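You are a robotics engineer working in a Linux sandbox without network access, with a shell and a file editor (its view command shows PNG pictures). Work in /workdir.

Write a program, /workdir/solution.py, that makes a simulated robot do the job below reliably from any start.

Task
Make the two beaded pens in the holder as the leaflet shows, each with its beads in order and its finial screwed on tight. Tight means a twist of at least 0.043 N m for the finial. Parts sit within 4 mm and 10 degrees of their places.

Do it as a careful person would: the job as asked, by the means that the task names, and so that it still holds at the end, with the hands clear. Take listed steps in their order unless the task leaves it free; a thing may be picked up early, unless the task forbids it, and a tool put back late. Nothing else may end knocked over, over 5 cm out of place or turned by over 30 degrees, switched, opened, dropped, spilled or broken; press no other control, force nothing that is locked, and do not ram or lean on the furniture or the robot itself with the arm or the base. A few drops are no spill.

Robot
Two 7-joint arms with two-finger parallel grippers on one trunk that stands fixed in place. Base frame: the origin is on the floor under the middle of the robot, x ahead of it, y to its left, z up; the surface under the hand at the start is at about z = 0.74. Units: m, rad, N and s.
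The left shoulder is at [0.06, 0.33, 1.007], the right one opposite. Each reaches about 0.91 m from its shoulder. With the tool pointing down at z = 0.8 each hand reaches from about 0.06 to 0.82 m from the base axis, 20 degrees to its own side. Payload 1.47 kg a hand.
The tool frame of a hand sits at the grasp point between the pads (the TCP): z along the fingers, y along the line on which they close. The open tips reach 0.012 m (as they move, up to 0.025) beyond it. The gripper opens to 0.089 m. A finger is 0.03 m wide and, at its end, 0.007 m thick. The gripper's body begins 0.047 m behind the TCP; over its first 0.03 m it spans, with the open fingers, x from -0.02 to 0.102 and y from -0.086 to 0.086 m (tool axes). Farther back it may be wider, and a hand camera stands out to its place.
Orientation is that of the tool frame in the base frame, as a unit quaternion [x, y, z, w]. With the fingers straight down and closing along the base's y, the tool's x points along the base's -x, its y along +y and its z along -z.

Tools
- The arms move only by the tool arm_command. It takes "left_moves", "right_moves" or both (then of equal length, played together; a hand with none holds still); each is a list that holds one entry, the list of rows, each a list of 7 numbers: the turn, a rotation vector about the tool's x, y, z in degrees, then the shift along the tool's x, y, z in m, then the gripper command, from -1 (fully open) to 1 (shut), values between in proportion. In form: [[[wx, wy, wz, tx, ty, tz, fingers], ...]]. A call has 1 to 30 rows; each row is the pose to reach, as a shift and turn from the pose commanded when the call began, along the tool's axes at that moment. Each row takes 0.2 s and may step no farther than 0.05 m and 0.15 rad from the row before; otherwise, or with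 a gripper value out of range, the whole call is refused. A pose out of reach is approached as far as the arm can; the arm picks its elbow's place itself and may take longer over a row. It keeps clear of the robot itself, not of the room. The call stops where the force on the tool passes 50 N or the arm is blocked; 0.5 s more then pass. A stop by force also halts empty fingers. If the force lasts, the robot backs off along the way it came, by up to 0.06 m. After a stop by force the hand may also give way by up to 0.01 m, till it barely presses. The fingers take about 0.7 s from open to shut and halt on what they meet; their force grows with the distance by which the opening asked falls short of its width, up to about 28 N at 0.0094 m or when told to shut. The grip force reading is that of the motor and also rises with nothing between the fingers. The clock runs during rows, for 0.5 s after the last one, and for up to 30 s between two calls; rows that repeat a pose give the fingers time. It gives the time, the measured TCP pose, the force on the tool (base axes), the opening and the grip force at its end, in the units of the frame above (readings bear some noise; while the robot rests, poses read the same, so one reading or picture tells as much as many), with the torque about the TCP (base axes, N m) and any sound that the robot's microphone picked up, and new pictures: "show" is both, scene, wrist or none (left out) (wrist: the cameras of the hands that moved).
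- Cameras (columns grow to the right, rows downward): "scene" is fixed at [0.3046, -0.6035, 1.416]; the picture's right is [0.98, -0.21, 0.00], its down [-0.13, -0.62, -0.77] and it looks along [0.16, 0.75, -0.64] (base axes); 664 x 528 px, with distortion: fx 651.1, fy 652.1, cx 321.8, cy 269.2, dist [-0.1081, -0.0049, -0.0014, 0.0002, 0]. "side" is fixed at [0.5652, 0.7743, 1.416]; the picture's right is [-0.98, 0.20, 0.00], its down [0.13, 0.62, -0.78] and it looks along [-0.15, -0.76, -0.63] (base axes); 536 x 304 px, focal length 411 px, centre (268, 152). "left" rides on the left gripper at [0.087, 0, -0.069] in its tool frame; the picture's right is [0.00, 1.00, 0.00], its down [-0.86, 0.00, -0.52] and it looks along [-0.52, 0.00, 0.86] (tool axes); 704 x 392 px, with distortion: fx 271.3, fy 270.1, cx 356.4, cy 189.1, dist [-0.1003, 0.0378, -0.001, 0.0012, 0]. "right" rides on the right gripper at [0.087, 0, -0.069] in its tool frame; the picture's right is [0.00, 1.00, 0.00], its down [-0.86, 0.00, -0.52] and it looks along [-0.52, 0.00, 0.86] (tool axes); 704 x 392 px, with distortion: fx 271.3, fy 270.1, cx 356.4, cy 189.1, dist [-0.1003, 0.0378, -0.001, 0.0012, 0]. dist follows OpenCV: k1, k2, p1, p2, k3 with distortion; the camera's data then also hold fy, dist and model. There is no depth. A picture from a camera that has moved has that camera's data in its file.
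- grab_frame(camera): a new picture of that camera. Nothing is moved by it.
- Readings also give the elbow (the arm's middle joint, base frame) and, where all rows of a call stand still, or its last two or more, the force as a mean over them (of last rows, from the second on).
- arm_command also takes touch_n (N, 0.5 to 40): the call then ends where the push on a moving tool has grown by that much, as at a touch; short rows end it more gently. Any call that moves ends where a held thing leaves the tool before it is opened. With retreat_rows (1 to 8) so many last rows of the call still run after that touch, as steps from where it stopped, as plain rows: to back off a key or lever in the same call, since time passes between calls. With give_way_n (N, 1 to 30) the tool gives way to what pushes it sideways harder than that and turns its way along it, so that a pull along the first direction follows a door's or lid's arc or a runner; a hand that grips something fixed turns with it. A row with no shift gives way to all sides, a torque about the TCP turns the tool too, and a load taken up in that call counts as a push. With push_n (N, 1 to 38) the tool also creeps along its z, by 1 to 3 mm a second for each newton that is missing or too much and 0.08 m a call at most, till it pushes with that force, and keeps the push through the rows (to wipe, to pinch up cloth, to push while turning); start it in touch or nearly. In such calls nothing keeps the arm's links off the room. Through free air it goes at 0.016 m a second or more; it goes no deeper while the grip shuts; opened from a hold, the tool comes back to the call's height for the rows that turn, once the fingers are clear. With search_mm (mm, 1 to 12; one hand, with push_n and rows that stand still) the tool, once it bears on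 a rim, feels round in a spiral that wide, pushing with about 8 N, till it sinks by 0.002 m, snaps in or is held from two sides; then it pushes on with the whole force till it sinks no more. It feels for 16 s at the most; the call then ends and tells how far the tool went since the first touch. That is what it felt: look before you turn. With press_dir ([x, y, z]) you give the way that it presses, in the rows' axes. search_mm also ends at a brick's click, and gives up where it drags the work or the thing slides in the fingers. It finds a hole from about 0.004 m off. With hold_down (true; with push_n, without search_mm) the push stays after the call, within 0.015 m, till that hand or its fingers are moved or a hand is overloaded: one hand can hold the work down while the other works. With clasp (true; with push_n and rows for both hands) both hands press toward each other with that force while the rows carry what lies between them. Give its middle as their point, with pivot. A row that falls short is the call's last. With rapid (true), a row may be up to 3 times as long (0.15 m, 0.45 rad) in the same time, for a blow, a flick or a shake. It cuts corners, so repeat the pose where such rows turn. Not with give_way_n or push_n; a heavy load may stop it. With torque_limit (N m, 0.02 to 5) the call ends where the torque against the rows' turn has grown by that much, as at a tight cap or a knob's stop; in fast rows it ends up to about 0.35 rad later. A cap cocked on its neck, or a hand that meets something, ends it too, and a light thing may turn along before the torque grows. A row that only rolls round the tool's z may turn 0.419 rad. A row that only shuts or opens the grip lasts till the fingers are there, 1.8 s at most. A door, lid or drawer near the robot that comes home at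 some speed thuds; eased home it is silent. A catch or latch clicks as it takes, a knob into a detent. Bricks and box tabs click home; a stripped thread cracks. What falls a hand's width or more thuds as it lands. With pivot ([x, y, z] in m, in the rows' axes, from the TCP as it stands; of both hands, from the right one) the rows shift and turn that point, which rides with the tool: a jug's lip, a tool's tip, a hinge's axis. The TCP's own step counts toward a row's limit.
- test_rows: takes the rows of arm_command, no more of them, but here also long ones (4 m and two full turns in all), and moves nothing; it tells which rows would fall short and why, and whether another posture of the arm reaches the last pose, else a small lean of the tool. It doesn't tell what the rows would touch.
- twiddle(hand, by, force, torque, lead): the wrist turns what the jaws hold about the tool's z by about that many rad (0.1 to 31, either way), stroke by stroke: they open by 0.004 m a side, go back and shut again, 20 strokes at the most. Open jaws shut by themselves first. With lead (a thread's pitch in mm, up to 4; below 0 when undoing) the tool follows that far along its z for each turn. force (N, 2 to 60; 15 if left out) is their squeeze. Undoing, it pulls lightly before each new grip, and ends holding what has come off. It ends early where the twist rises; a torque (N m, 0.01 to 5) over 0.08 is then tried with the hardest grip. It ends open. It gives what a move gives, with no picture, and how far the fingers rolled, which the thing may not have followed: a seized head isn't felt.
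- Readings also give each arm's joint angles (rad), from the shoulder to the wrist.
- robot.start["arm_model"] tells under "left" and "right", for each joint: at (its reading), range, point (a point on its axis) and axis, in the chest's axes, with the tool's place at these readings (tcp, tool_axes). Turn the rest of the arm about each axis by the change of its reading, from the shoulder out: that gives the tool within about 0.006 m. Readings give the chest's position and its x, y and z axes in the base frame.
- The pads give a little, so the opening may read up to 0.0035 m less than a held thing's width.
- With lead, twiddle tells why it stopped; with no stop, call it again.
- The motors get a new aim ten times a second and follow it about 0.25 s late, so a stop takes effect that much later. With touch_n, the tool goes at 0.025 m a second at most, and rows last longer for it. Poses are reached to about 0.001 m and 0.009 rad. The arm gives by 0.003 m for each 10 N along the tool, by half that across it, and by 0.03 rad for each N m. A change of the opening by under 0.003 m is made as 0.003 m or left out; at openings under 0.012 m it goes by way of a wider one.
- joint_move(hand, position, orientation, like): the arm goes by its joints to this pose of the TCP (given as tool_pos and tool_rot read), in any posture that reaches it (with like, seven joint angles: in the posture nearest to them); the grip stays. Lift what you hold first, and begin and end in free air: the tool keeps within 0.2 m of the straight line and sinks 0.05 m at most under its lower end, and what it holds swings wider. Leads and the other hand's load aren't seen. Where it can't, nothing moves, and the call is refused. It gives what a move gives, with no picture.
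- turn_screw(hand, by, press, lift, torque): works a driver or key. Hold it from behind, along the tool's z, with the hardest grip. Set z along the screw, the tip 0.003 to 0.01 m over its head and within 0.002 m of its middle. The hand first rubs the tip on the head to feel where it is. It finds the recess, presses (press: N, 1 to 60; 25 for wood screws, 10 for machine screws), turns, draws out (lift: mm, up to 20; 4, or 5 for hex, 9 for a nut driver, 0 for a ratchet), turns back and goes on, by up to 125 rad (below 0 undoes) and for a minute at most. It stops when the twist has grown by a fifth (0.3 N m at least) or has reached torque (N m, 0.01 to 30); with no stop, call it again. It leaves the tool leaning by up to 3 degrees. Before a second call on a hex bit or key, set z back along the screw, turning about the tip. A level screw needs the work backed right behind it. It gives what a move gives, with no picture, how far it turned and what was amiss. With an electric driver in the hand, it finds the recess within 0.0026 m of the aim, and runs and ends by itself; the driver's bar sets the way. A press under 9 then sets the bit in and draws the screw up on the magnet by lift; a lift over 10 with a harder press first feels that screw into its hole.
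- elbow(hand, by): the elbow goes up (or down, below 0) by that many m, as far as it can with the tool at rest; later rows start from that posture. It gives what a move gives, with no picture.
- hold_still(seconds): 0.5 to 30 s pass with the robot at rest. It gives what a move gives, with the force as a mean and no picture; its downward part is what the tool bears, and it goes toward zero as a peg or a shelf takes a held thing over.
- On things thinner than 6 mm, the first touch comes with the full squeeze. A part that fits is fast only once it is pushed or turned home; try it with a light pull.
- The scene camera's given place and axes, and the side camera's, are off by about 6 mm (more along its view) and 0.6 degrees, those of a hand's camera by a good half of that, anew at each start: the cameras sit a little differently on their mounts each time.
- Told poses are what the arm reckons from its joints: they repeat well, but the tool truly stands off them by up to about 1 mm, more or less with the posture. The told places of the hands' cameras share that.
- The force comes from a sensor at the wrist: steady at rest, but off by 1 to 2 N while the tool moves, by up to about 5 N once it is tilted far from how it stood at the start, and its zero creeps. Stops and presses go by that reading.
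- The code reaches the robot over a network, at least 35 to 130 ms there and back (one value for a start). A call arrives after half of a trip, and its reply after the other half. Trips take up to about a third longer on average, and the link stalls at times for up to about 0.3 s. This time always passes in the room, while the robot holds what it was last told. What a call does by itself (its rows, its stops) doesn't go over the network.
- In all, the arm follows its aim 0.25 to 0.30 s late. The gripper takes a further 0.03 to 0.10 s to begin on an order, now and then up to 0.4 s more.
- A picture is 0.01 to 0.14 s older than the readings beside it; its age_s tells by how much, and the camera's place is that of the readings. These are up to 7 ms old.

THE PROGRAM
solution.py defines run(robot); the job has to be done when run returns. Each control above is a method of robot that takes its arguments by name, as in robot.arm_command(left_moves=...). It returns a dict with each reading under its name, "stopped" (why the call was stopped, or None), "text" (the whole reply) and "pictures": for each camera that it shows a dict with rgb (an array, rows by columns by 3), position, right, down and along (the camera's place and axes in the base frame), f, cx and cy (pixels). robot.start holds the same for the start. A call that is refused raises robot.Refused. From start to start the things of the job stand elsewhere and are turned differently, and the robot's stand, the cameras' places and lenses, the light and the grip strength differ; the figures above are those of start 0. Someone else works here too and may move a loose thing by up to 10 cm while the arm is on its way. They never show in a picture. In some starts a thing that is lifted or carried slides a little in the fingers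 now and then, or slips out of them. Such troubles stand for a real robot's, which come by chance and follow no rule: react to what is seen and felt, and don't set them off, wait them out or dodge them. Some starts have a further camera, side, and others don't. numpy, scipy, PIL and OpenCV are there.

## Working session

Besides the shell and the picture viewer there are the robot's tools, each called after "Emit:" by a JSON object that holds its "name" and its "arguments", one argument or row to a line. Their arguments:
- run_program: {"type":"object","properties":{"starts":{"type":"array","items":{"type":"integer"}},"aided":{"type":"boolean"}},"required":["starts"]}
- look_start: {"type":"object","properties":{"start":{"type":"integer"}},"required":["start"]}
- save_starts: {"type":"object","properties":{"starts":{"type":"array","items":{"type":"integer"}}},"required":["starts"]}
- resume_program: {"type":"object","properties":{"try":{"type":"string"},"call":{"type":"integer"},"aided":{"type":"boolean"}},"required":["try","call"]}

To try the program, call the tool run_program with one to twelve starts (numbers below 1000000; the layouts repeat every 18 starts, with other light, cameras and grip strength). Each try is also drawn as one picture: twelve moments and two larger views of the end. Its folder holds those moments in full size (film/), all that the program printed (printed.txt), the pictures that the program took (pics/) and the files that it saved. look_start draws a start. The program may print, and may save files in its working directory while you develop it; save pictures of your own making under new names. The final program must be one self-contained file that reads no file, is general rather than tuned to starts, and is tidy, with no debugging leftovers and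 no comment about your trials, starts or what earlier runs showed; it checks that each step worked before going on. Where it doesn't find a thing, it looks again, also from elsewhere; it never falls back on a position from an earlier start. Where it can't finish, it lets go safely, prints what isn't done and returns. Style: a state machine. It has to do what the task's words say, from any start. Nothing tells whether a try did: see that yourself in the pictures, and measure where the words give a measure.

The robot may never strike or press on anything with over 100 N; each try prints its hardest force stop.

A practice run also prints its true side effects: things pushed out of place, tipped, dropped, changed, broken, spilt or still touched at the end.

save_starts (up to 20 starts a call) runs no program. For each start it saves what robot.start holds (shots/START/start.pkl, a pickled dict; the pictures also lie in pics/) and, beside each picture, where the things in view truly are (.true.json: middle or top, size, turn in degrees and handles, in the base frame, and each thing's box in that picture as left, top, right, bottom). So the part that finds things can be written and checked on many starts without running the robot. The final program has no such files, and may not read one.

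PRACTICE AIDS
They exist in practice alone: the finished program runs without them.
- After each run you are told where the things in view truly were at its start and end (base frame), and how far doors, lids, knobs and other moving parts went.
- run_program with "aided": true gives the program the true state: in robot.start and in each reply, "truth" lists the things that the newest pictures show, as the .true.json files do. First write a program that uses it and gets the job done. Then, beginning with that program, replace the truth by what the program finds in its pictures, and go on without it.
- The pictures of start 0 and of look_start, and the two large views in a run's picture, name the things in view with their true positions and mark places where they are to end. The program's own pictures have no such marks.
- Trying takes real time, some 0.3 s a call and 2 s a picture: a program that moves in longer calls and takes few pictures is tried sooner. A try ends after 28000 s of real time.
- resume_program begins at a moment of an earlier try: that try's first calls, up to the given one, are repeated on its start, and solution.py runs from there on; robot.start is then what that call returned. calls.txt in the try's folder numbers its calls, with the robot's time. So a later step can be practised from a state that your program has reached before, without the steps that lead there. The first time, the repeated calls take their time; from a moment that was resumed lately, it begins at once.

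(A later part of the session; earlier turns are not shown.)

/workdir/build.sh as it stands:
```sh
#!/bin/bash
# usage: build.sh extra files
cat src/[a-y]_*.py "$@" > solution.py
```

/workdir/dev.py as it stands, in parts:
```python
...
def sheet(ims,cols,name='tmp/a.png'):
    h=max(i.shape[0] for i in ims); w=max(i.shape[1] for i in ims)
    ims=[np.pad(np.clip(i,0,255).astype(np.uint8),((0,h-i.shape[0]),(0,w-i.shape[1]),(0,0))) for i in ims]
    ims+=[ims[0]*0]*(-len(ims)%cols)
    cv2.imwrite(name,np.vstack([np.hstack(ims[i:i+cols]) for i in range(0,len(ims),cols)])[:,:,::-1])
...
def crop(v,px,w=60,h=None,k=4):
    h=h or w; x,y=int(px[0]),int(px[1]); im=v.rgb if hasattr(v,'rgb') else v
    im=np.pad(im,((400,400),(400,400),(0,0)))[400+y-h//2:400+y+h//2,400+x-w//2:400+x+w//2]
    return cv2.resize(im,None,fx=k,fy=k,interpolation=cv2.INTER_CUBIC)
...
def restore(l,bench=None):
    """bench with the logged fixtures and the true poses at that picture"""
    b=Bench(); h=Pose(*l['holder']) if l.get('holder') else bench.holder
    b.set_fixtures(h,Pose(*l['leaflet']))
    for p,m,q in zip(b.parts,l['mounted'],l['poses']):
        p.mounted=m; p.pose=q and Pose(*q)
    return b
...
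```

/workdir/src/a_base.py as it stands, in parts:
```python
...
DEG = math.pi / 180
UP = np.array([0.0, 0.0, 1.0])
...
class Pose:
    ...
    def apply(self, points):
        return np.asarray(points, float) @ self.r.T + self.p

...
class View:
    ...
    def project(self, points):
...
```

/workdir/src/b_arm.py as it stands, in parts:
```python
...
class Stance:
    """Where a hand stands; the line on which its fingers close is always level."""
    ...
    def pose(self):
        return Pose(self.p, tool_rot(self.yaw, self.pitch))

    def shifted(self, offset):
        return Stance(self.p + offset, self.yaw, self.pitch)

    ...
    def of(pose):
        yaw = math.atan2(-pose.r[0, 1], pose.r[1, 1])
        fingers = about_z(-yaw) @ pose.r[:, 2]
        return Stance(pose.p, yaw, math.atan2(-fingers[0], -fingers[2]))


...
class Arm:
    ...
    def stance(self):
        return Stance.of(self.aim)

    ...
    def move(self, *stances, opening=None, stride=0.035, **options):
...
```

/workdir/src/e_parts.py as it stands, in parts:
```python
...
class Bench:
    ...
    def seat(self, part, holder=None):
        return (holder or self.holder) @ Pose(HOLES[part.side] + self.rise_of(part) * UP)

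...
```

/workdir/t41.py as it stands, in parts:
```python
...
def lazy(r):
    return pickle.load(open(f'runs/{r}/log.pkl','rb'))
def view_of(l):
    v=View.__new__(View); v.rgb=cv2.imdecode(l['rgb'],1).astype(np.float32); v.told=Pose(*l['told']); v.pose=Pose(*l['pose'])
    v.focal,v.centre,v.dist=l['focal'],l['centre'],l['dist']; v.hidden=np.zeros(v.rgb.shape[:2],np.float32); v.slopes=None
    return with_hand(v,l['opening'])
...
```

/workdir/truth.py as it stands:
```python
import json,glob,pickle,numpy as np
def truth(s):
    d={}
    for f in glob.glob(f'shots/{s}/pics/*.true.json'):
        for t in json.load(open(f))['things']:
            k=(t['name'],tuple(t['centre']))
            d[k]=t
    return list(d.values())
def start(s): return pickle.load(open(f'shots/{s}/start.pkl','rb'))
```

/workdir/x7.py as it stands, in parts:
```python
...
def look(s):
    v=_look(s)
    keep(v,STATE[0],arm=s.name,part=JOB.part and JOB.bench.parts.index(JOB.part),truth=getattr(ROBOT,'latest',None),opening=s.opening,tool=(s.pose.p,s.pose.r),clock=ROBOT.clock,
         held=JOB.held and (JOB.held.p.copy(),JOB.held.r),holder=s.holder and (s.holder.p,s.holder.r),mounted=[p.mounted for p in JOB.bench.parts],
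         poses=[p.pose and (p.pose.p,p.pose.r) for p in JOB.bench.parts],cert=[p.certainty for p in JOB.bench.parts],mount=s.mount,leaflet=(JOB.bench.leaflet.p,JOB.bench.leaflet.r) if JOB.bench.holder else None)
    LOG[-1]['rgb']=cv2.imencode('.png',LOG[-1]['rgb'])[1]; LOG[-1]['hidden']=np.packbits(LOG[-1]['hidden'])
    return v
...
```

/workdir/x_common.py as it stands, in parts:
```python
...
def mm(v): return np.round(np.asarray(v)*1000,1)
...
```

```bash
cd /workdir; cat src/g_grasps.py; cat x_common.py x7.py
```

```text
# ---------------------------------------------------------------- choosing grasps, places and viewpoints

HALF_FINGER = 0.015
HOVER = 0.018              # a held part stops this far over the rod or the hole, to be looked at
PEN_ENTRY = 0.040          # a pen is let go with its point this deep in the hole
PEN_CAUGHT = 0.025         # from this depth on it slides home by its own weight


STEEPEST_PITCH = 64 * DEG  # with the fingertips still the lowest point of the hand


@dataclass
class Pinch:
    stance: Stance
    width: float
    cost: float = 0.0
    swing: float = 0.0         # the pitch to add before the part is put down


@dataclass
class Grasp:
    arm: Arm
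    stance: Stance
    opening: float
    approach: float = 0.045    # the part is approached, and left, along the fingers over this length
    pinch: Pinch = None

    @property
    def above(self):
        return self.stance.shifted(-self.approach * self.stance.pose.r[:, 2])

    def gap(self, obstacles):
        return min(obstacles.gap_to_hand(self.stance.toward(self.above, share).pose, self.opening) for share in (0, 0.5, 1))


def low_stance(point, yaw, pitch, inset, height):
    """The stance with the fingertips' lower corner at a height over the table, and the point inset from that corner."""
    sign = 1 if pitch <= 0 else -1
    corner = np.array([point[0], point[1], TABLE + height]) - sign * inset * heading(yaw)
    return Stance.placing([sign * HALF_FINGER, 0, TIP], corner, yaw, pitch)


def pen_pinches(pose, to_mount):
    away = bearing(-pose.r[:, 2])
    if to_mount:
        return [Pinch(low_stance(pose.apply([0, 0, -0.007]), away, pitch * DEG, 0, 0.0015), BARREL.width, cost)
                for pitch, cost in ((-30, 0), (-36, 0.8), (-24, 2.5))]
    return [Pinch(low_stance(pose.apply([0, 0, z]), away + flip, pitch * DEG, 0.006 if pitch else HALF_FINGER, 0.0015),
                  BARREL.width, abs(pitch) / 15)
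            for z in (-0.015, -0.03, -0.045) for flip in (0, math.pi) for pitch in (0, 25, -25)]


def righting_pinches(shape, pose):
    """A tipped part is held in that corner of the pads which stays low while the hand pitches to set it up."""
    axis, pitch = pose.r[:, 2], -3 * DEG
    tilt = math.acos(np.clip(axis[2], -1, 1))
    if axis[2] < -0.9:
        yaws = np.arange(12) * 30 * DEG
    else:
        yaws = [bearing(-axis)] + [bearing(axis)] * int(shape is not FINIAL and axis[2] < 0.1)
    return [Pinch(low_stance(pose.p, yaw, pitch, 2 * HALF_FINGER - 0.005, 0.0015), float(np.ptp(pose.apply(shape.points) @ heading(yaw + math.pi / 2))),
                  -10, min(tilt, STEEPEST_PITCH - pitch)) for yaw in yaws]


def pinches(part, pose, to_mount, square):
    """The ways to take a part; to be mounted it is held so that the hand can bring it there."""
    shape = part.shape
    if shape is BARREL:
        return pen_pinches(pose, to_mount)
    any_yaw = list(square + np.arange(24) * 15 * DEG)
    yaws = list(yaw_of(pose) + np.arange(0, 2 * math.pi - 0.01, shape.period)) if shape.period else any_yaw
    turns, righting = [(yaw, shape.width, 0) for yaw in yaws], []
    if to_mount:
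        height = 0.004 if shape is FINIAL else 0.0015
        return [] if part.is_tipped(pose) else [Pinch(low_stance(pose.p, yaw, 0, HALF_FINGER, height), shape.width) for yaw in yaws]
    if part.is_tipped(pose):
        turns = [(bearing(pose.r[:, 2]) + yaw, 2 * shape.radius, 0) for yaw in np.arange(0, 360, 180 if shape is DISC else 90) * DEG]
        righting = righting_pinches(shape, pose)
    elif shape.period:
        turns += [(yaw, 2 * shape.radius, 2.5) for yaw in any_yaw if abs(wrap(yaw - yaw_of(pose), shape.period)) < 0.3 * shape.period]
    cover, higher = (0.0025, 0.0035) if shape is DISC else (0.0035, 0.005)
    choices = [(0, HALF_FINGER + shift, height, 100 * abs(shift) + 400 * height)
               for shift in (0, 0.005, -0.005, 0.009, -0.009, 0.0115, -0.0115) for height in (0.0015, higher)]
    choices += [(pitch * DEG, cover / math.tan(abs(pitch) * DEG), 0.0015, 0.6 + (pitch / 18) ** 2) for pitch in (15, -15, 28, -28, 42, -42)]
    return righting + [Pinch(low_stance(pose.p, yaw, pitch, inset, height), width, cost + askew)
                       for yaw, width, askew in turns for pitch, inset, height, cost in choices]


def gripped(held):
    """Closing fingers centre a part between them and square it to their faces."""
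    across, axis = np.array([0, 1.0, 0]), unit(held.r[:, 2] * [1, 0, 1])
    return Pose(held.p * [1, 0, 1], np.stack([np.cross(across, axis), across, axis], 1))


def upright_pitch(held):
    """The hand's pitch that sets a held part's axis upright."""
    return math.atan2(held.r[0, 2], -held.r[2, 2])


def entering_end(part):
    return np.array([0, 0, -PEN_POINT if part.shape is BARREL else -part.shape.height / 2])


class Planner:
    def __init__(self, bench, arms):
        self.bench, self.arms = bench, arms
        self.fumbled = []        # stances in which a grasp has failed

    def mouth(self, part, arm):
        """Where a part first meets what takes it: the hole's rim or the rod's top."""
        rise = 0 if part.shape is BARREL else SHOULDER_SEATED + ROD_TOP
        return arm.holder.apply(HOLES[part.side] + rise * UP)

    def depth(self, part):
        """How far beyond its mouth a part is carried."""
        if part.shape is BARREL:
            return PEN_ENTRY
        return SHOULDER_SEATED + ROD_TOP - self.bench.rise_of(part) + part.shape.height / 2 - 0.0015

    def delivery(self, part, arm, held):
        """The stance from which the arm can mount a part that it holds this way, or None."""
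        around = self.bench.obstacles(without=self.bench.pen(part.side))
        pitch, square = upright_pitch(held), yaw_of(arm.holder)
        over = self.mouth(part, arm) + HOVER * UP
        stances = [Stance.placing(held.apply(entering_end(part)), over, square + yaw, pitch)
                   for yaw in np.arange(0, 2 * math.pi - 0.01, part.shape.period or 30 * DEG)]

        def strain(stance):
            cramped = max(0.27 - stance.pose.apply([0, 0, -0.31])[0], 0)
            return abs(arm.roll(stance)) + 1.5 * abs(math.sin(stance.yaw - square)) + 40 * cramped

        for stance in sorted(stances, key=strain):
            end = stance.shifted(-(HOVER + self.depth(part)) * UP)
            joints = arm.posture(stance)
            if joints is None or around.gap_to_hand(end.pose, part.shape.width + 0.014) < 0.002:
                continue
            if arm.trace([stance, end], joints, around, Bulk(part.shape.width)) is not None:
                if arm.way_down(stance, self.bench.obstacles(without=[part]), Bulk(part.shape.width, part.balls(held))):
                    return stance
        return None

    def grasps(self, part, pose, obstacles, to_mount, favoured=None):
        """The grasps that can be made, the best first."""
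        found = []
        approach = 0.07 if obstacles.gap_to_balls(part.balls(pose.shifted(0.04 * UP))) < 0.008 else 0.045
        for pinch in pinches(part, pose, to_mount, yaw_of(self.bench.holder)):
            stance = pinch.stance
            if any(np.linalg.norm(stance.p - old.p) < 0.006 and abs(wrap(stance.yaw - old.yaw)) < 0.4
                   and abs(stance.pitch - old.pitch) < 0.08 for old in self.fumbled[-4:]):
                continue
            for slack in (0.014, 0.008):
                opening = pinch.width + slack
                gap = Grasp(None, stance, opening, approach).gap(obstacles)
                if gap >= 0.004:
                    break
            if gap < (0.003 if to_mount else 0.0012):
                continue
            cost = pinch.cost + 300 * max(0.012 - gap, 0) + 200 * (0.014 - slack)
            for arm in self.arms:
                stretch = np.linalg.norm(stance.pose.apply([0, 0, -0.25]) - arm.kinematics.shoulder)
                strain = 0.4 * abs(arm.roll(stance)) + 15 * max(stretch - 0.6, 0) + 0.8 * (arm is not favoured)
                found.append((cost + strain, Grasp(arm, stance, opening, approach, pinch)))
        deliverable = {}
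        for _, grasp in sorted(found, key=lambda choice: choice[0]):
            arm = grasp.arm
            if deliverable.get((arm, grasp.stance.pitch)) is False:
                continue
            joints = arm.posture(grasp.above)
            if joints is None or arm.posture(grasp.stance) is None:
                continue
            if arm.trace([grasp.above, grasp.stance], joints, Obstacles(), Bulk(grasp.opening)) is None:
                continue
            held = grasp.stance.pose.inverse() @ pose
            if to_mount and not deliverable.setdefault((arm, grasp.stance.pitch), self.delivery(part, arm, held) is not None):
                continue
            if arm.way_down(grasp.above, obstacles, Bulk(grasp.opening, part.balls(held))):
                yield grasp

    def can_mount(self, part, pose):
        """Whether a part at this pose can be taken and mounted when its turn comes."""
        obstacles = self.bench.obstacles(without=[part], finished=part.shape is not BARREL)
        return next(self.grasps(part, pose, obstacles, True), None) is not None

    def hemmed_in(self, part):
        """Whether a bead or finial lies so near the holder that it has to be moved before it can be mounted."""
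        if part.shape is BARREL or part.certainty == 0 or np.linalg.norm(part.pose.p - self.bench.holder.p) > 0.15:
            return False
        return not self.can_mount(part, part.pose)

    def way_to_take(self, part, to_mount, favoured):
        """A grasp, and where to put the part down first if it cannot be mounted from where it lies."""
        obstacles = self.bench.obstacles(without=[part])
        if to_mount:
            for grasp in self.grasps(part, part.pose, obstacles, True, favoured):
                return grasp, None
        for grasp in islice(self.grasps(part, part.pose, obstacles, False, favoured), 6):
            there = self.place_aside(part, grasp)
            if there:
                return grasp, there
        self.fumbled.clear()
        raise Trouble("there is no way to take it")

    def place_aside(self, part, grasp):
        """How to put a part down where it can then be taken to be mounted, or None."""
        arm, held = grasp.arm, grasp.stance.pose.inverse() @ part.pose
        now, later = self.bench.obstacles(without=[part]), self.bench.obstacles(without=[part], finished=True)
        spots = level_grid([0.5, -0.03], 0.16, 0.33, 0.03, part.pose.p[2]).reshape(-1, 3)
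        room = 0.022 if part.shape is BARREL else 0.035
        for spot in sorted(spots, key=lambda spot: np.linalg.norm(spot - part.pose.p)):
            if np.linalg.norm((spot - self.bench.holder.p) * [1, 0.75, 0]) < 0.11:
                continue
            relaxed = bearing(arm.kinematics.shoulder - spot)
            for yaw in (grasp.stance.yaw, relaxed, relaxed + 1, relaxed - 1, relaxed + 2, relaxed - 2):
                stance = Stance.placing(held.p, spot, yaw, grasp.stance.pitch + grasp.pinch.swing)
                lowest = min(lowest_of_hand(stance.pose, grasp.opening) - 0.001, (stance.pose @ held).apply(part.shape.points)[:, 2].min())
                there = Grasp(arm, stance.shifted((TABLE - lowest) * UP), grasp.opening)
                pose = part.resting(there.stance.pose @ held)
                if min(now.gap_to_balls(part.balls(pose)), later.gap_to_balls(part.balls(pose))) < room or there.gap(now) < 0.01:
                    continue
                if arm.posture(there.stance) is None or not arm.way_down(there.above, now, Bulk(grasp.opening, part.balls(held))):
                    continue
                if self.can_mount(part, pose):
                    return there
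                if part.shape is not BARREL:
                    break
        return None

    def viewpoints(self, target, distance, favoured, pitches=(31, 15, 45, 0), turned_by=0.0, arms=None):
        """(arm, stance) from which a hand's camera sees the target, the handiest first."""
        obstacles = self.bench.obstacles()
        choices = []
        for arm in arms or self.arms:
            offset = target - arm.kinematics.shoulder
            for roll in np.arange(-120, 121, 30) * DEG:
                for rank, pitch in enumerate(pitches):
                    for farther in (0, 0.05, 0.11):
                        stance = viewing(target, math.atan2(offset[1], offset[0]) + math.pi + roll, pitch * DEG, distance + farther)
                        cost = (0.5 * abs(roll - turned_by) + 0.7 * rank + 15 * farther + 1.0 * (arm is not favoured)
                                + 12 * max(np.linalg.norm(offset[:2]) - 0.62, 0))
                        choices.append((cost, arm, stance))
        for _, arm, stance in sorted(choices, key=lambda choice: choice[0]):
            if obstacles.gap_to_hand(stance.pose, LOOKING_OPENING) < 0.015:
                continue
            if not obstacles.hide_from((stance.pose @ CAMERA).p, target, 0.006) and arm.way_down(stance, obstacles, Bulk(LOOKING_OPENING)):
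                yield arm, stance


LOOKING_OPENING = 0.032


def viewing(target, yaw, pitch, distance, aside=(0, -0.12)):
    """The stance that has the target at this distance from the hand's camera, aside from its axis by these slopes."""
    return Stance.placing(CAMERA.apply(distance * unit([*aside, 1])), target, yaw, pitch)


import pickle
LOG=[]
def keep(view,tag,**k):
    LOG.append(dict(tag=tag,rgb=view.rgb.astype(np.uint8),told=(view.told.p,view.told.r),pose=(view.pose.p,view.pose.r),focal=view.focal,centre=view.centre,dist=view.dist,hidden=view.hidden>0,**k))
    return view
def dump(): pickle.dump(LOG,open('log.pkl','wb'))
class Spy:
    """wraps the robot, keeps the truth"""
    def __init__(s,r):
        s._r=r; s.start=r.start; s.Refused=r.Refused; s.truth={}; s.clock=0; s.calls=0; s.note(r.start)
    def note(s,rep):
        s.clock=rep.get('clock',s.clock)
        if rep.get('truth'):
            s.latest=rep['truth']
            for t in rep['truth']:
                if t['name']!='finial': s.truth[t['name']]=t
    def __getattr__(s,n):
        def f(**k):
            if n=='joint_move': print('   [joint_move]',np.round(k['like'],2))
            rep=getattr(s._r,n)(**k); s.calls+=1; s.note(rep); s.last=rep
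            if rep.get('stopped') and 'as was asked' not in rep['stopped'] and 'asked for' not in rep['stopped']: print('   [%s stopped: %s]'%(n,rep['stopped'][:150]))
            return rep
        return f
def mm(v): return np.round(np.asarray(v)*1000,1)
def true_pose(t):
    c=np.array(t['centre'],float); n=t['name']
    if 'pen' in n:
        if t['tilt']<20: return Pose(c+UP*0.0045,about_z(t['yaw']*DEG))
        d=(t['yaw']+180)*DEG; p=c+heading(d)*0.0045
        return BARREL.tipped(p,math.pi/2,d)
    yaw=t['yaw']+(45 if 'cube' in n else 90 if 'hexagon' in n else 0)
    H={'cube':14,'round':14,'disc':8,'hexagon':15}.get(n.split()[1] if ' ' in n else '',15)*MM
    if abs(c[2]-TABLE-H/2)<0.001: c[2]=TABLE+H/2
    return Pose(c,about_z(yaw*DEG))
def true_name(p):
    return 'finial' if p.shape is FINIAL else f'{p.colour} pen barrel' if p.shape is BARREL else f'{p.colour} {p.shape.name} bead'
def set_truth(bench,T):
    fins=sorted([t for t in T if t['name']=='finial'],key=lambda t:t['centre'][1])
    for p in bench.parts:
        p.pose=true_pose(fins.pop(0) if p.shape is FINIAL else [t for t in T if t['name']==true_name(p)][0])


# ---- dev wrapper
_look=Arm.look
def look(s):
    v=_look(s)
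    keep(v,STATE[0],arm=s.name,part=JOB.part and JOB.bench.parts.index(JOB.part),truth=getattr(ROBOT,'latest',None),opening=s.opening,tool=(s.pose.p,s.pose.r),clock=ROBOT.clock,
         held=JOB.held and (JOB.held.p.copy(),JOB.held.r),holder=s.holder and (s.holder.p,s.holder.r),mounted=[p.mounted for p in JOB.bench.parts],
         poses=[p.pose and (p.pose.p,p.pose.r) for p in JOB.bench.parts],cert=[p.certainty for p in JOB.bench.parts],mount=s.mount,leaflet=(JOB.bench.leaflet.p,JOB.bench.leaflet.r) if JOB.bench.holder else None)
    LOG[-1]['rgb']=cv2.imencode('.png',LOG[-1]['rgb'])[1]; LOG[-1]['hidden']=np.packbits(LOG[-1]['hidden'])
    return v
Arm.look=look
STATE=['']
def _wrap(name):
    f=getattr(Job,name)
    def g(s):
        STATE[0]=name; print('#',name,s.part,s.arm.name,round(ROBOT.clock),'pic',len(LOG),'call',ROBOT.calls); return f(s)
    setattr(Job,name,g)
for _s in State:
    if _s is not State.DONE: _wrap(_s.name.lower())
_update=Eyes.update
def update(s,views,top,**k):
    old={p:(p.pose,p.certainty) for p in s.bench.parts}; seen=_update(s,views,top,**k)
    for p,(q,c) in old.items():
        if q is None:
            if p.certainty<0.35: print('weak',p,round(p.certainty,2))
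        elif np.linalg.norm(p.pose.p-q.p)>0.004: print('moved',p,mm(p.pose.p-q.p).round()[:2],round(p.certainty,2),STATE[0])
        elif c>0 and p.certainty==0: print('gone',p,STATE[0])
    return seen
Eyes.update=update
_inhand=Eyes.in_hand
def in_hand(s,v,p,h):
    n=_inhand(s,v,p,h)
    if np.linalg.norm(n.p-h.p)>0.002: print('slid',p,mm(n.p-h.p))
    return n
Eyes.in_hand=in_hand
_missed=Job.missed
def missed(s,c):
    print('miss',s.misses,s.part,c[7:]); return _missed(s,c)
Job.missed=missed
_twist=Job.twist
def twist(s,a,t):
    r=_twist(s,a,t); print('#  twist',round(s.rolled,1),r,s.arm.stopped,mm(s.arm.opening),s.arm.torque); return r
Job.twist=twist
def short(l):
    for a,b in ((' (right pen)','R'),(' (left pen)','L'),('chrome ',''),('moved','mv'),('   ',''),('  ',' ')): l=l.replace(a,b)
    return l
def run(robot):
    global ROBOT,JOB
    ROBOT=Spy(robot)
    JOB=Job(ROBOT)
    import io,contextlib,traceback
    o=io.StringIO()
    try:
        with contextlib.redirect_stdout(o):
            try: (main if 'main' in globals() else Job.run)(JOB)
            except Exception: print(traceback.format_exc()[-700:])
    finally:
        dump(); open('out.txt','w').write(o.getvalue())
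        print('|'.join(short(l)[:100] for l in o.getvalue().split('\n') if l and not l.startswith(('#','   [joint')))[:2500])
```

```bash
cd /workdir; cat t41.py t42.py t43.py; cat dev.py | head -80; ls runs | tail -20; du -sh runs; df -h . | tail -1
```

```text
"""cache of align views"""
from dev import *
def lazy(r):
    return pickle.load(open(f'runs/{r}/log.pkl','rb'))
def view_of(l):
    v=View.__new__(View); v.rgb=cv2.imdecode(l['rgb'],1).astype(np.float32); v.told=Pose(*l['told']); v.pose=Pose(*l['pose'])
    v.focal,v.centre,v.dist=l['focal'],l['centre'],l['dist']; v.hidden=np.zeros(v.rgb.shape[:2],np.float32); v.slopes=None
    return with_hand(v,l['opening'])
if __name__=='__main__':
    A=[]
    for r in runs('0[12][0-9]'):
        if int(r[:3])<18 or int(r[:3])==21 or not os.path.exists(f'runs/{r}/log.pkl'): continue
        try: L=lazy(r)
        except Exception as e: continue
        for i,l in enumerate(L):
            if l['tag']=='align' and l['truth']:
                l['run']=r; l['i']=i; l['first']=L[i-1]['tag']=='pick'; l['next']=L[i+1]['tag'] if i+1<len(L) else ''; A.append(l)
    pickle.dump(A,open('tmp/align.pkl','wb')); print(len(A))
from t41 import *
A=pickle.load(open('tmp/align.pkl','rb')); rows=[]
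for l in A:
    if l['part']<2 or not l['first']: continue
    b=restore(l); part=b.parts[l['part']]; v=view_of(l); held=Pose(*l['held']); nom=(v.tool@held).p
    c=[t for t in l['truth'] if t['name']==true_name(part)]
    if not c: continue
    t=min(c,key=lambda t:np.linalg.norm(t['centre']-nom))
    H=b.holder; true_h=np.array([round(H.p[0]/0.025)*0.025,round(H.p[1]/0.05)*0.05,TABLE])
    e=((t['centre']-true_h)-(nom-H.p))@v.tool.r
    f,st=settle([v],part,v.tool@held,v.tool.r.T[1:],0.006,in_hand=True); s=(f.p-nom)@v.tool.r
    rows.append((l['run'],l['arm'],part.shape.name,*e*1e3,s[1]*1e3,s[2]*1e3,st,t['tilt']))
pickle.dump(rows,open('tmp/rows.pkl','wb'))
for n in ('round','disc','hexagon','cube','finial'):
    R=np.array([r[3:] for r in rows if r[2]==n]); R=R[R[:,5]>0.3]
    print(n,len(R),'mean',R[:,:5].mean(0).round(2),'sd',R[:,:5].std(0).round(2),'corr(ex,s) %.2f corr(ez,s) %.2f'%(np.corrcoef(R[:,0],R[:,4])[0,1],np.corrcoef(R[:,2],R[:,4])[0,1]),'fit',np.polyfit(R[:,4],R[:,0],1).round(2))
    print('   large',[(round(r[0],1),round(r[2],1),round(r[4],1)) for r in R if abs(r[0])>1.7 or abs(r[4]-np.median(R[:,4]))>2])
    print('   tilts',[int(r[6]) for r in R if 3<r[6]<177])
from t41 import *
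L=lazy('026_start76'); ims=[]
for i,l in enumerate(L):
    if l['tag'] in('pick','locate') and (l['part']==9 or l['part']==0):
        b=restore(l); part=b.parts[l['part']]; v=view_of(l); t=tpose(l,part,part.pose.p)
        print(i,l['tag'],l['arm'],part,mm(part.pose.p),t and mm(t.p),mm(l['tool'][0]),round(Stance.of(v.tool).yaw/DEG),round(Stance.of(v.tool).pitch/DEG))
        if l['tag']=='pick': ims.append(overlay(v,part.pose.p,[(part.pose.apply(part.shape.points),(0,255,0))],150,2,150))
for i in range(1,len(L)):
    for k in (12,13):
        a,c=L[i-1]['poses'][k],L[i]['poses'][k]
        if a and c and np.linalg.norm(a[0]-c[0])>0.02 and L[i-1]['tag'] in('pick','locate'):
            l=L[i-1]; b=restore(l); v=Eyes(b).mask(view_of(l)); s=[examine([v],b.parts[k],Pose(q[0])) for q in (a,c)]
            print(i-1,l['tag'],k,mm(a[0]),mm(c[0]),[x and round(x.score,2) for x in s],np.round(l['cert'][12:],2),[x and mm(x[0])[:2].tolist() for x in l['poses'][12:]])
sheet(ims,4)
import glob,pickle,sys,time,os,json
for _f in sorted(glob.glob('/workdir/src/[a-y]_*.py')): exec(compile(open(_f).read(),_f,'exec'))
from truth import *
def start_views(st):
    return [with_hand(View(p),st[c+'_grip_width']) if c in('left','right') else View(p) for c,p in st['pictures'].items()]
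def sheet(ims,cols,name='tmp/a.png'):
    h=max(i.shape[0] for i in ims); w=max(i.shape[1] for i in ims)
    ims=[np.pad(np.clip(i,0,255).astype(np.uint8),((0,h-i.shape[0]),(0,w-i.shape[1]),(0,0))) for i in ims]
    ims+=[ims[0]*0]*(-len(ims)%cols)
    cv2.imwrite(name,np.vstack([np.hstack(ims[i:i+cols]) for i in range(0,len(ims),cols)])[:,:,::-1])
def load(run):
    f=glob.glob(f'runs/{run}*/log.pkl') if isinstance(run,str) else glob.glob(f'runs/{run:03d}_*/log.pkl')
    L=pickle.load(open(f[0],'rb'))
    for l in L:
        if l['rgb'].ndim<3: l['rgb']=cv2.imdecode(l['rgb'],1); l['hidden']=np.unpackbits(l['hidden'])[:392*704].reshape(392,704)
        v=View.__new__(View); v.rgb=l['rgb'].astype(np.float32); v.told=Pose(*l['told']); v.pose=Pose(*l['pose'])
        v.focal,v.centre,v.dist,v.hidden=l['focal'],l['centre'],l['dist'],l['hidden'].astype(np.float32)
        v.tool=v.told@CAMERA.inverse(); v.slopes=None; l['view']=v
    return L
def crop(v,px,w=60,h=None,k=4):
    h=h or w; x,y=int(px[0]),int(px[1]); im=v.rgb if hasattr(v,'rgb') else v
    im=np.pad(im,((400,400),(400,400),(0,0)))[400+y-h//2:400+y+h//2,400+x-w//2:400+x+w//2]
    return cv2.resize(im,None,fx=k,fy=k,interpolation=cv2.INTER_CUBIC)
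class Fake:
    class Refused(Exception): pass
    def __init__(s,n): s.start=start(n)
exec(open('/workdir/x_common.py').read())
def true_bench(n):
    H=pickle.load(open('tmp/holders.pkl','rb'))[n]; LF=pickle.load(open('tmp/leaflets.pkl','rb'))[n]
    b=Bench(); b.set_fixtures(upright_pose(round(H[0]/0.025)*0.025,round(H[1]/0.05)*0.05,TABLE,0),upright_pose(LF[0],LF[1],TABLE,LF[2]))
    set_truth(b,truth(n)); return b
def restore(l,bench=None):
    """bench with the logged fixtures and the true poses at that picture"""
    b=Bench(); h=Pose(*l['holder']) if l.get('holder') else bench.holder
    b.set_fixtures(h,Pose(*l['leaflet']))
    for p,m,q in zip(b.parts,l['mounted'],l['poses']):
        p.mounted=m; p.pose=q and Pose(*q)
    return b
def runs(pat='01[78]'):
    return [f[5:] for f in sorted(glob.glob('runs/%s_*'%pat))]
def survey_of(L):
    """the calibrated survey views, the bench after them, and the true poses"""
    S=[l for l in L if l['tag']=='calibrate']; first=L[len(S)]; b=restore(first)
    M={}
    for l in L[len(S):]: M.setdefault(l['arm'],l['mount'])
    for l in S: l['view'].set_mount(M[l['arm']])
    return [l['view'] for l in S],b
def tpose(l,part,near):
    c=[t for t in l['truth'] if t['name']==true_name(part)]
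    c.sort(key=lambda t:np.linalg.norm(np.array(t['centre'])-near))
    return true_pose(c[0]) if c else None
def overlay(v,centre,sets,w=50,k=5,h=None):
    """crop round a 3d point with convex outlines of point sets"""
    h=h or w; px=v.project(centre); im=np.clip(crop(v,px,w,h,k),0,255).astype(np.uint8).copy()
    o=np.array([int(px[0])-w//2,int(px[1])-h//2])
    for pts,col in sets:
        q=v.project(pts); q=q[silhouette(v,pts)] if len(pts)>2 else q
        cv2.polylines(im,[np.round(((q-o+0.5)*k-0.5)*8).astype(np.int32)],True,col,1,cv2.LINE_AA,3)
    return im
022_start34
022_start35
024_start60
024_start61
025_start61
025_start62
025_start63
025_start64
026_start65
026_start66
026_start67
026_start68
026_start69
026_start70
026_start71
026_start72
026_start73
026_start74
026_start75
026_start76
4.1G	runs
/dev/vda        252G  7.3G   74G   9% /
```

```bash
cd /workdir; python t42.py
```

```text
round 96 mean [ 0.36 -0.06  0.18 -0.02  0.16] sd [0.82 0.39 0.62 0.31 0.92] corr(ex,s) 0.64 corr(ez,s) 0.47 fit [0.57 0.27]
   large [(np.float64(-1.3), np.float64(-0.6), np.float64(-1.9)), (np.float64(1.7), np.float64(2.1), np.float64(3.0)), (np.float64(1.7), np.float64(-0.9), np.float64(0.8)), (np.float64(1.8), np.float64(-1.9), np.float64(-0.4)), (np.float64(2.3), np.float64(-0.6), np.float64(1.4)), (np.float64(2.5), np.float64(-0.8), np.float64(1.4)), (np.float64(-2.4), np.float64(-0.8), np.float64(-3.0)), (np.float64(2.3), np.float64(0.6), np.float64(2.1))]
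   tilts [25, 4]
disc 187 mean [ 0.29 -0.07  0.16 -0.05  0.2 ] sd [0.74 0.38 0.62 0.32 0.8 ] corr(ex,s) 0.58 corr(ez,s) 0.26 fit [0.53 0.18]
   large [(np.float64(1.8), np.float64(1.0), np.float64(1.6)), (np.float64(2.6), np.float64(0.2), np.float64(2.2)), (np.float64(1.9), np.float64(-0.5), np.float64(1.4)), (np.float64(-2.2), np.float64(1.3), np.float64(-1.3)), (np.float64(0.9), np.float64(-3.0), np.float64(-2.6)), (np.float64(1.8), np.float64(0.3), np.float64(1.6)), (np.float64(-0.2), np.float64(-1.5), np.float64(-1.9)), (np.float64(2.1), np.float64(-1.6), np.float64(0.6)), (np.float64(2.2), np.float64(-2.5), np.float64(-0.6)), (np.float64(-1.9), np.float64(1.4), np.float64(-0.8))]
   tilts []
hexagon 93 mean [ 0.34 -0.05  0.06 -0.04  0.02] sd [0.69 0.36 0.68 0.33 0.84] corr(ex,s) 0.46 corr(ez,s) 0.61 fit [0.38 0.33]
   large [(np.float64(1.7), np.float64(0.4), np.float64(1.1)), (np.float64(0.4), np.float64(-0.8), np.float64(-2.0)), (np.float64(1.9), np.float64(0.0), np.float64(1.7)), (np.float64(2.2), np.float64(-1.8), np.float64(0.1))]
   tilts []
cube 93 mean [ 0.28 -0.07  0.13 -0.44  0.09] sd [0.89 0.36 0.58 1.55 0.99] corr(ex,s) 0.68 corr(ez,s) 0.47 fit [0.61 0.22]
   large [(np.float64(-0.9), np.float64(-0.8), np.float64(-2.1)), (np.float64(-0.3), np.float64(-1.1), np.float64(-2.2)), (np.float64(1.7), np.float64(0.8), np.float64(1.9)), (np.float64(2.1), np.float64(0.2), np.float64(1.8)), (np.float64(-0.6), np.float64(-1.7), np.float64(-3.0)), (np.float64(1.9), np.float64(0.6), np.float64(2.0)), (np.float64(1.7), np.float64(0.5), np.float64(1.9)), (np.float64(2.1), np.float64(0.4), np.float64(1.2)), (np.float64(-1.6), np.float64(-1.2), np.float64(-2.6)), (np.float64(2.5), np.float64(-2.5), np.float64(-0.3)), (np.float64(1.9), np.float64(-1.7), np.float64(0.2))]
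   tilts []
finial 88 mean [ 0.25 -0.04 -0.04 -0.15  0.33] sd [0.78 0.37 0.63 2.17 1.53] corr(ex,s) 0.44 corr(ez,s) 0.13 fit [0.22 0.18]
   large [(np.float64(0.1), np.float64(-0.0), np.float64(3.3)), (np.float64(0.6), np.float64(0.1), np.float64(2.6)), (np.float64(0.9), np.float64(-0.2), np.float64(2.2)), (np.float64(1.5), np.float64(0.7), np.float64(2.6)), (np.float64(-1.7), np.float64(1.1), np.float64(-1.7)), (np.float64(1.5), np.float64(0.2), np.float64(3.2)), (np.float64(0.6), np.float64(0.5), np.float64(4.4)), (np.float64(-0.6), np.float64(0.1), np.float64(3.0)), (np.float64(0.3), np.float64(-0.2), np.float64(3.1)), (np.float64(0.6), np.float64(0.0), np.float64(3.3)), (np.float64(-0.1), np.float64(1.6), np.float64(4.0)), (np.float64(0.2), np.float64(0.4), np.float64(2.4)), (np.float64(-2.1), np.float64(0.6), np.float64(-2.2)), (np.float64(1.3), np.float64(-0.3), np.float64(2.4)), (np.float64(0.6), np.float64(-1.3), np.float64(3.8)), (np.float64(3.1), np.float64(-2.1), np.float64(0.3)), (np.float64(0.5), np.float64(0.4), np.float64(3.9)), (np.float64(0.1), np.float64(-0.1), np.float64(2.8)), (np.float64(0.6), np.float64(-0.1), np.float64(2.9))]
   tilts []
```

```bash
cd /workdir; grep -n -B8 -A8 "not in its place" runs/026_start73/out.txt | cut -c1-150; for r in runs/0{17,18,19,20,22,24,25,26}_*; do grep -H "not in its place" $r/out.txt; done 2>/dev/null | cut -c1-150
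```

```text
40-# align red round (left pen) right 262 pic 36 call 138
41-slid red round (left pen) [-0. -0. -3.]
42-# thread red round (left pen) right 267 pic 37 call 140
43-miss 0 red round (left pen)  not go onto the rod
44-# align red round (left pen) right 271 pic 37 call 143
45-slid red round (left pen) [-0.  0. -3.]
46-# thread red round (left pen) right 272 pic 38 call 145
47-# verify red round (left pen) right 282 pic 38 call 150
48:red round (left pen), verify: it is not in its place
49-# recover red round (left pen) right 286 pic 40 call 153
50-# choose red round (left pen) right 286 pic 40 call 153
51-# search red round (left pen) right 286 pic 40 call 153
52-moved red round (left pen) [-97.  41.] 0.62 search
53-# locate red round (left pen) right 290 pic 41 call 155
54-# inspect red round (left pen) right 294 pic 42 call 157
55-# pick red round (left pen) right 313 pic 48 call 168
56-# set_aside red round (left pen) right 324 pic 49 call 174
runs/020_start24/out.txt:chrome finial (left pen), verify: it is not in its place
runs/026_start73/out.txt:red round (left pen), verify: it is not in its place
```

```bash
cd /workdir; cat > t44.py <<'E'
from t41 import *
L=lazy('026_start73'); ims=[]
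for i in (36,37,38):
    l=L[i]; v=view_of(l); b=restore(l); part=b.parts[l['part']]
    print(i,l['tag'],mm(l['tool'][0]),round(Stance.of(v.tool).yaw/DEG),[(t['name'],t['centre'],t['tilt']) for t in l['truth'] if t['name'] in('red round bead','pink pen barrel')],mm(b.seat(part).p))
    ims.append(crop(v,v.project(v.tool.apply([0,0,0.04])),130,130,4))
sheet(ims,3)
E
python t44.py; sed -n '138,152p' runs/026_start73/calls.txt | cut -c1-200
```

```text
36 align [523.8 -10.1 938. ] 180 [('pink pen barrel', [0.525, -0.01, 0.82], 0), ('red round bead', [0.521, -0.01, 0.919], 0)] [525.1  -9.6 835.1]
37 align [525.   -8.9 938. ] 180 [('pink pen barrel', [0.525, -0.01, 0.82], 0), ('red round bead', [0.522, -0.009, 0.919], 0)] [525.1  -9.6 835.1]
38 verify [523.5 -10.7 935.1] -180 [('pink pen barrel', [0.526, -0.01, 0.82], 1), ('red round bead', [0.427, 0.029, 0.748], 89)] [525.1  -9.6 835.1]
138 262.0 s arm_command
139 267.4 s arm_command
140 267.5 s grab_frame
141 268.3 s arm_command
142 269.9 s arm_command
143 270.7 s arm_command
144 271.7 s arm_command
145 271.7 s grab_frame
146 272.6 s arm_command
147 276.2 s arm_command
148 279.9 s arm_command
149 280.9 s arm_command
150 282.1 s arm_command
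151 282.2 s grab_frame
152 285.6 s arm_command
```

View /workdir/tmp/a.png

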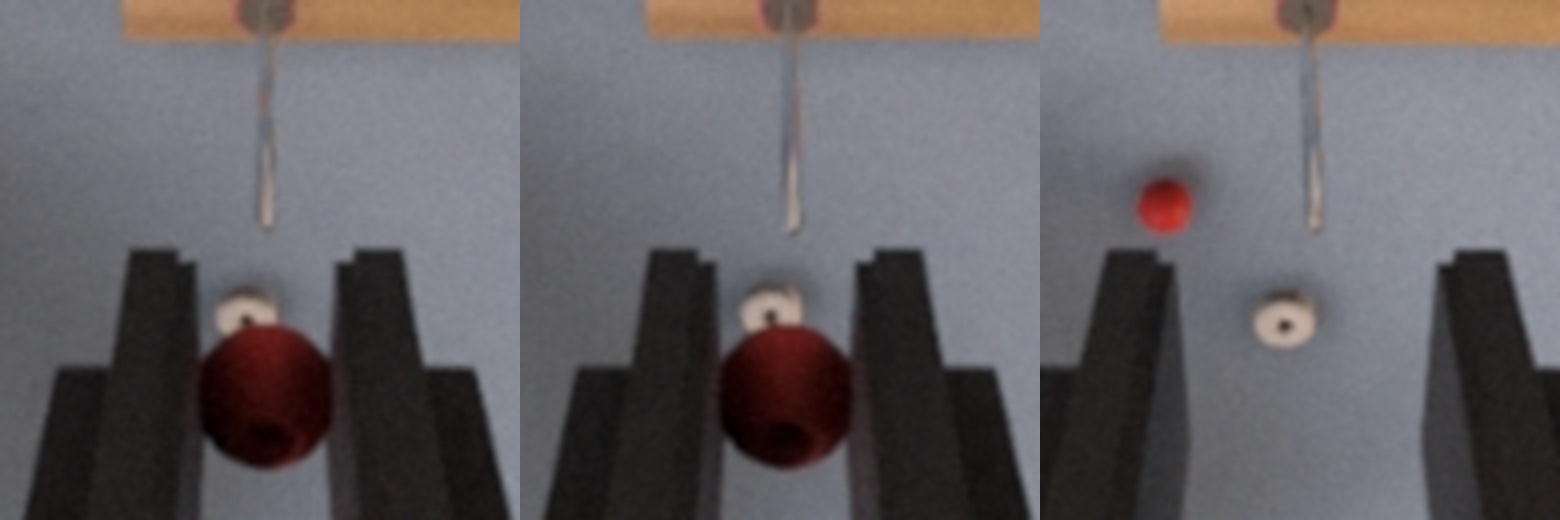

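```bash
cd /workdir; cat > x10.py <<'E'

def run(robot):
    a=Arm(robot,'right'); a.asked_opening=0; t=a.stance.shifted(-0.005*UP)
    def say(w): print(w,np.round(a.pose.p*1e3,1),a.force,a.torque,a.opening,a.stopped)
    say('start')
    a.move(t.shifted(-0.009*UP),stride=0.001,touch_n=2.5); say('first'); a.look()
    a.move(t.shifted(-0.062*UP),stride=0.004,touch_n=4); say('second'); a.look()
E
./build.sh x10.py
```

```text
(no output)
```

Emit:
{"name": "resume_program", "arguments": {
  "try": "026_start73",
  "call": 146,
  "aided": true
}}

```text
start 73: the program ran to its end; ended at 280 s after 4 calls; force stops 0; side effects: pen bead red is still touched; picture: runs/027_start73/film.png
truly, at the start (base frame, m): pink pen barrel middle [0.584, 0.16, 0.745], turned -63.0 degrees; red round bead middle [0.694, -0.146, 0.747], turned -58.0 degrees; white disc bead middle [0.38, -0.005, 0.744], turned -42.0 degrees; orange hexagon bead middle [0.633, 0.052, 0.747], turned 42.0 degrees; pink disc bead middle [0.583, -0.167, 0.744], turned -121.0 degrees; yellow cube bead middle [0.476, -0.147, 0.747], turned 3.0 degrees; teal pen barrel middle [0.513, -0.246, 0.745], turned 109.0 degrees; green cube bead middle [0.469, 0.215, 0.747], turned -150.0 degrees; black disc bead middle [0.661, -0.057, 0.744], turned 127.0 degrees; blue round bead middle [0.681, 0.231, 0.747], turned 119.0 degrees; teal disc bead middle [0.617, -0.239, 0.744], turned -74.0 degrees; purple hexagon bead middle [0.464, 0.095, 0.747], turned 153.0 degrees; finial middle [0.517, 0.081, 0.748], turned -89.0 degrees; finial middle [0.585, -0.074, 0.748], turned -83.0 degrees
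truly, at the end (base frame, m): pink pen barrel middle [0.526, -0.011, 0.82], turned -90.0 degrees; red round bead middle [0.518, -0.008, 0.836], turned 136.0 degrees; white disc bead middle [0.38, -0.005, 0.744], turned -42.0 degrees; orange hexagon bead middle [0.633, 0.052, 0.747], turned 42.0 degrees; pink disc bead middle [0.583, -0.167, 0.744], turned -121.0 degrees; yellow cube bead middle [0.429, -0.149, 0.747], turned 3.0 degrees; teal pen barrel middle [0.525, -0.09, 0.82], turned 0.0 degrees; green cube bead middle [0.525, -0.09, 0.835], turned -135.0 degrees; black disc bead middle [0.661, -0.057, 0.744], turned 127.0 degrees; blue round bead middle [0.681, 0.231, 0.747], turned 119.0 degrees; teal disc bead middle [0.617, -0.239, 0.744], turned -74.0 degrees; purple hexagon bead middle [0.464, 0.095, 0.747], turned 153.0 degrees; finial middle [0.517, 0.081, 0.748], turned -89.0 degrees; finial middle [0.641, -0.119, 0.748], turned -82.0 degrees; leaflet middle [0.828, -0.02, 0.873], turned -92.0 degrees
start [522.6  -9.1 923.1] [-0.2  0.4  0.8] [-0.06 -0.05  0.02] 0.0156 None
first [522.3  -9.2 908.5] [-1.5  0.5  0.8] [-0.05 -0.04  0.02] 0.0156 None
second [521.3  -8.7 855.1] [-3.2  0.8  1.5] [-0.05  0.02  0.01] 0.0156 None
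```

```bash
cd /workdir; ls runs/027_start73/pics | tail; python - <<'E'
import cv2,glob,numpy as np
f=sorted(glob.glob('runs/027_start73/pics/*right.png'))[-2:]
cv2.imwrite('tmp/a.png',np.hstack([cv2.resize(cv2.imread(x)[130:330,270:440],None,fx=4,fy=4,interpolation=cv2.INTER_CUBIC) for x in f]))
E
```

```text
178_right.json
178_right.png
180_right.json
180_right.png
```

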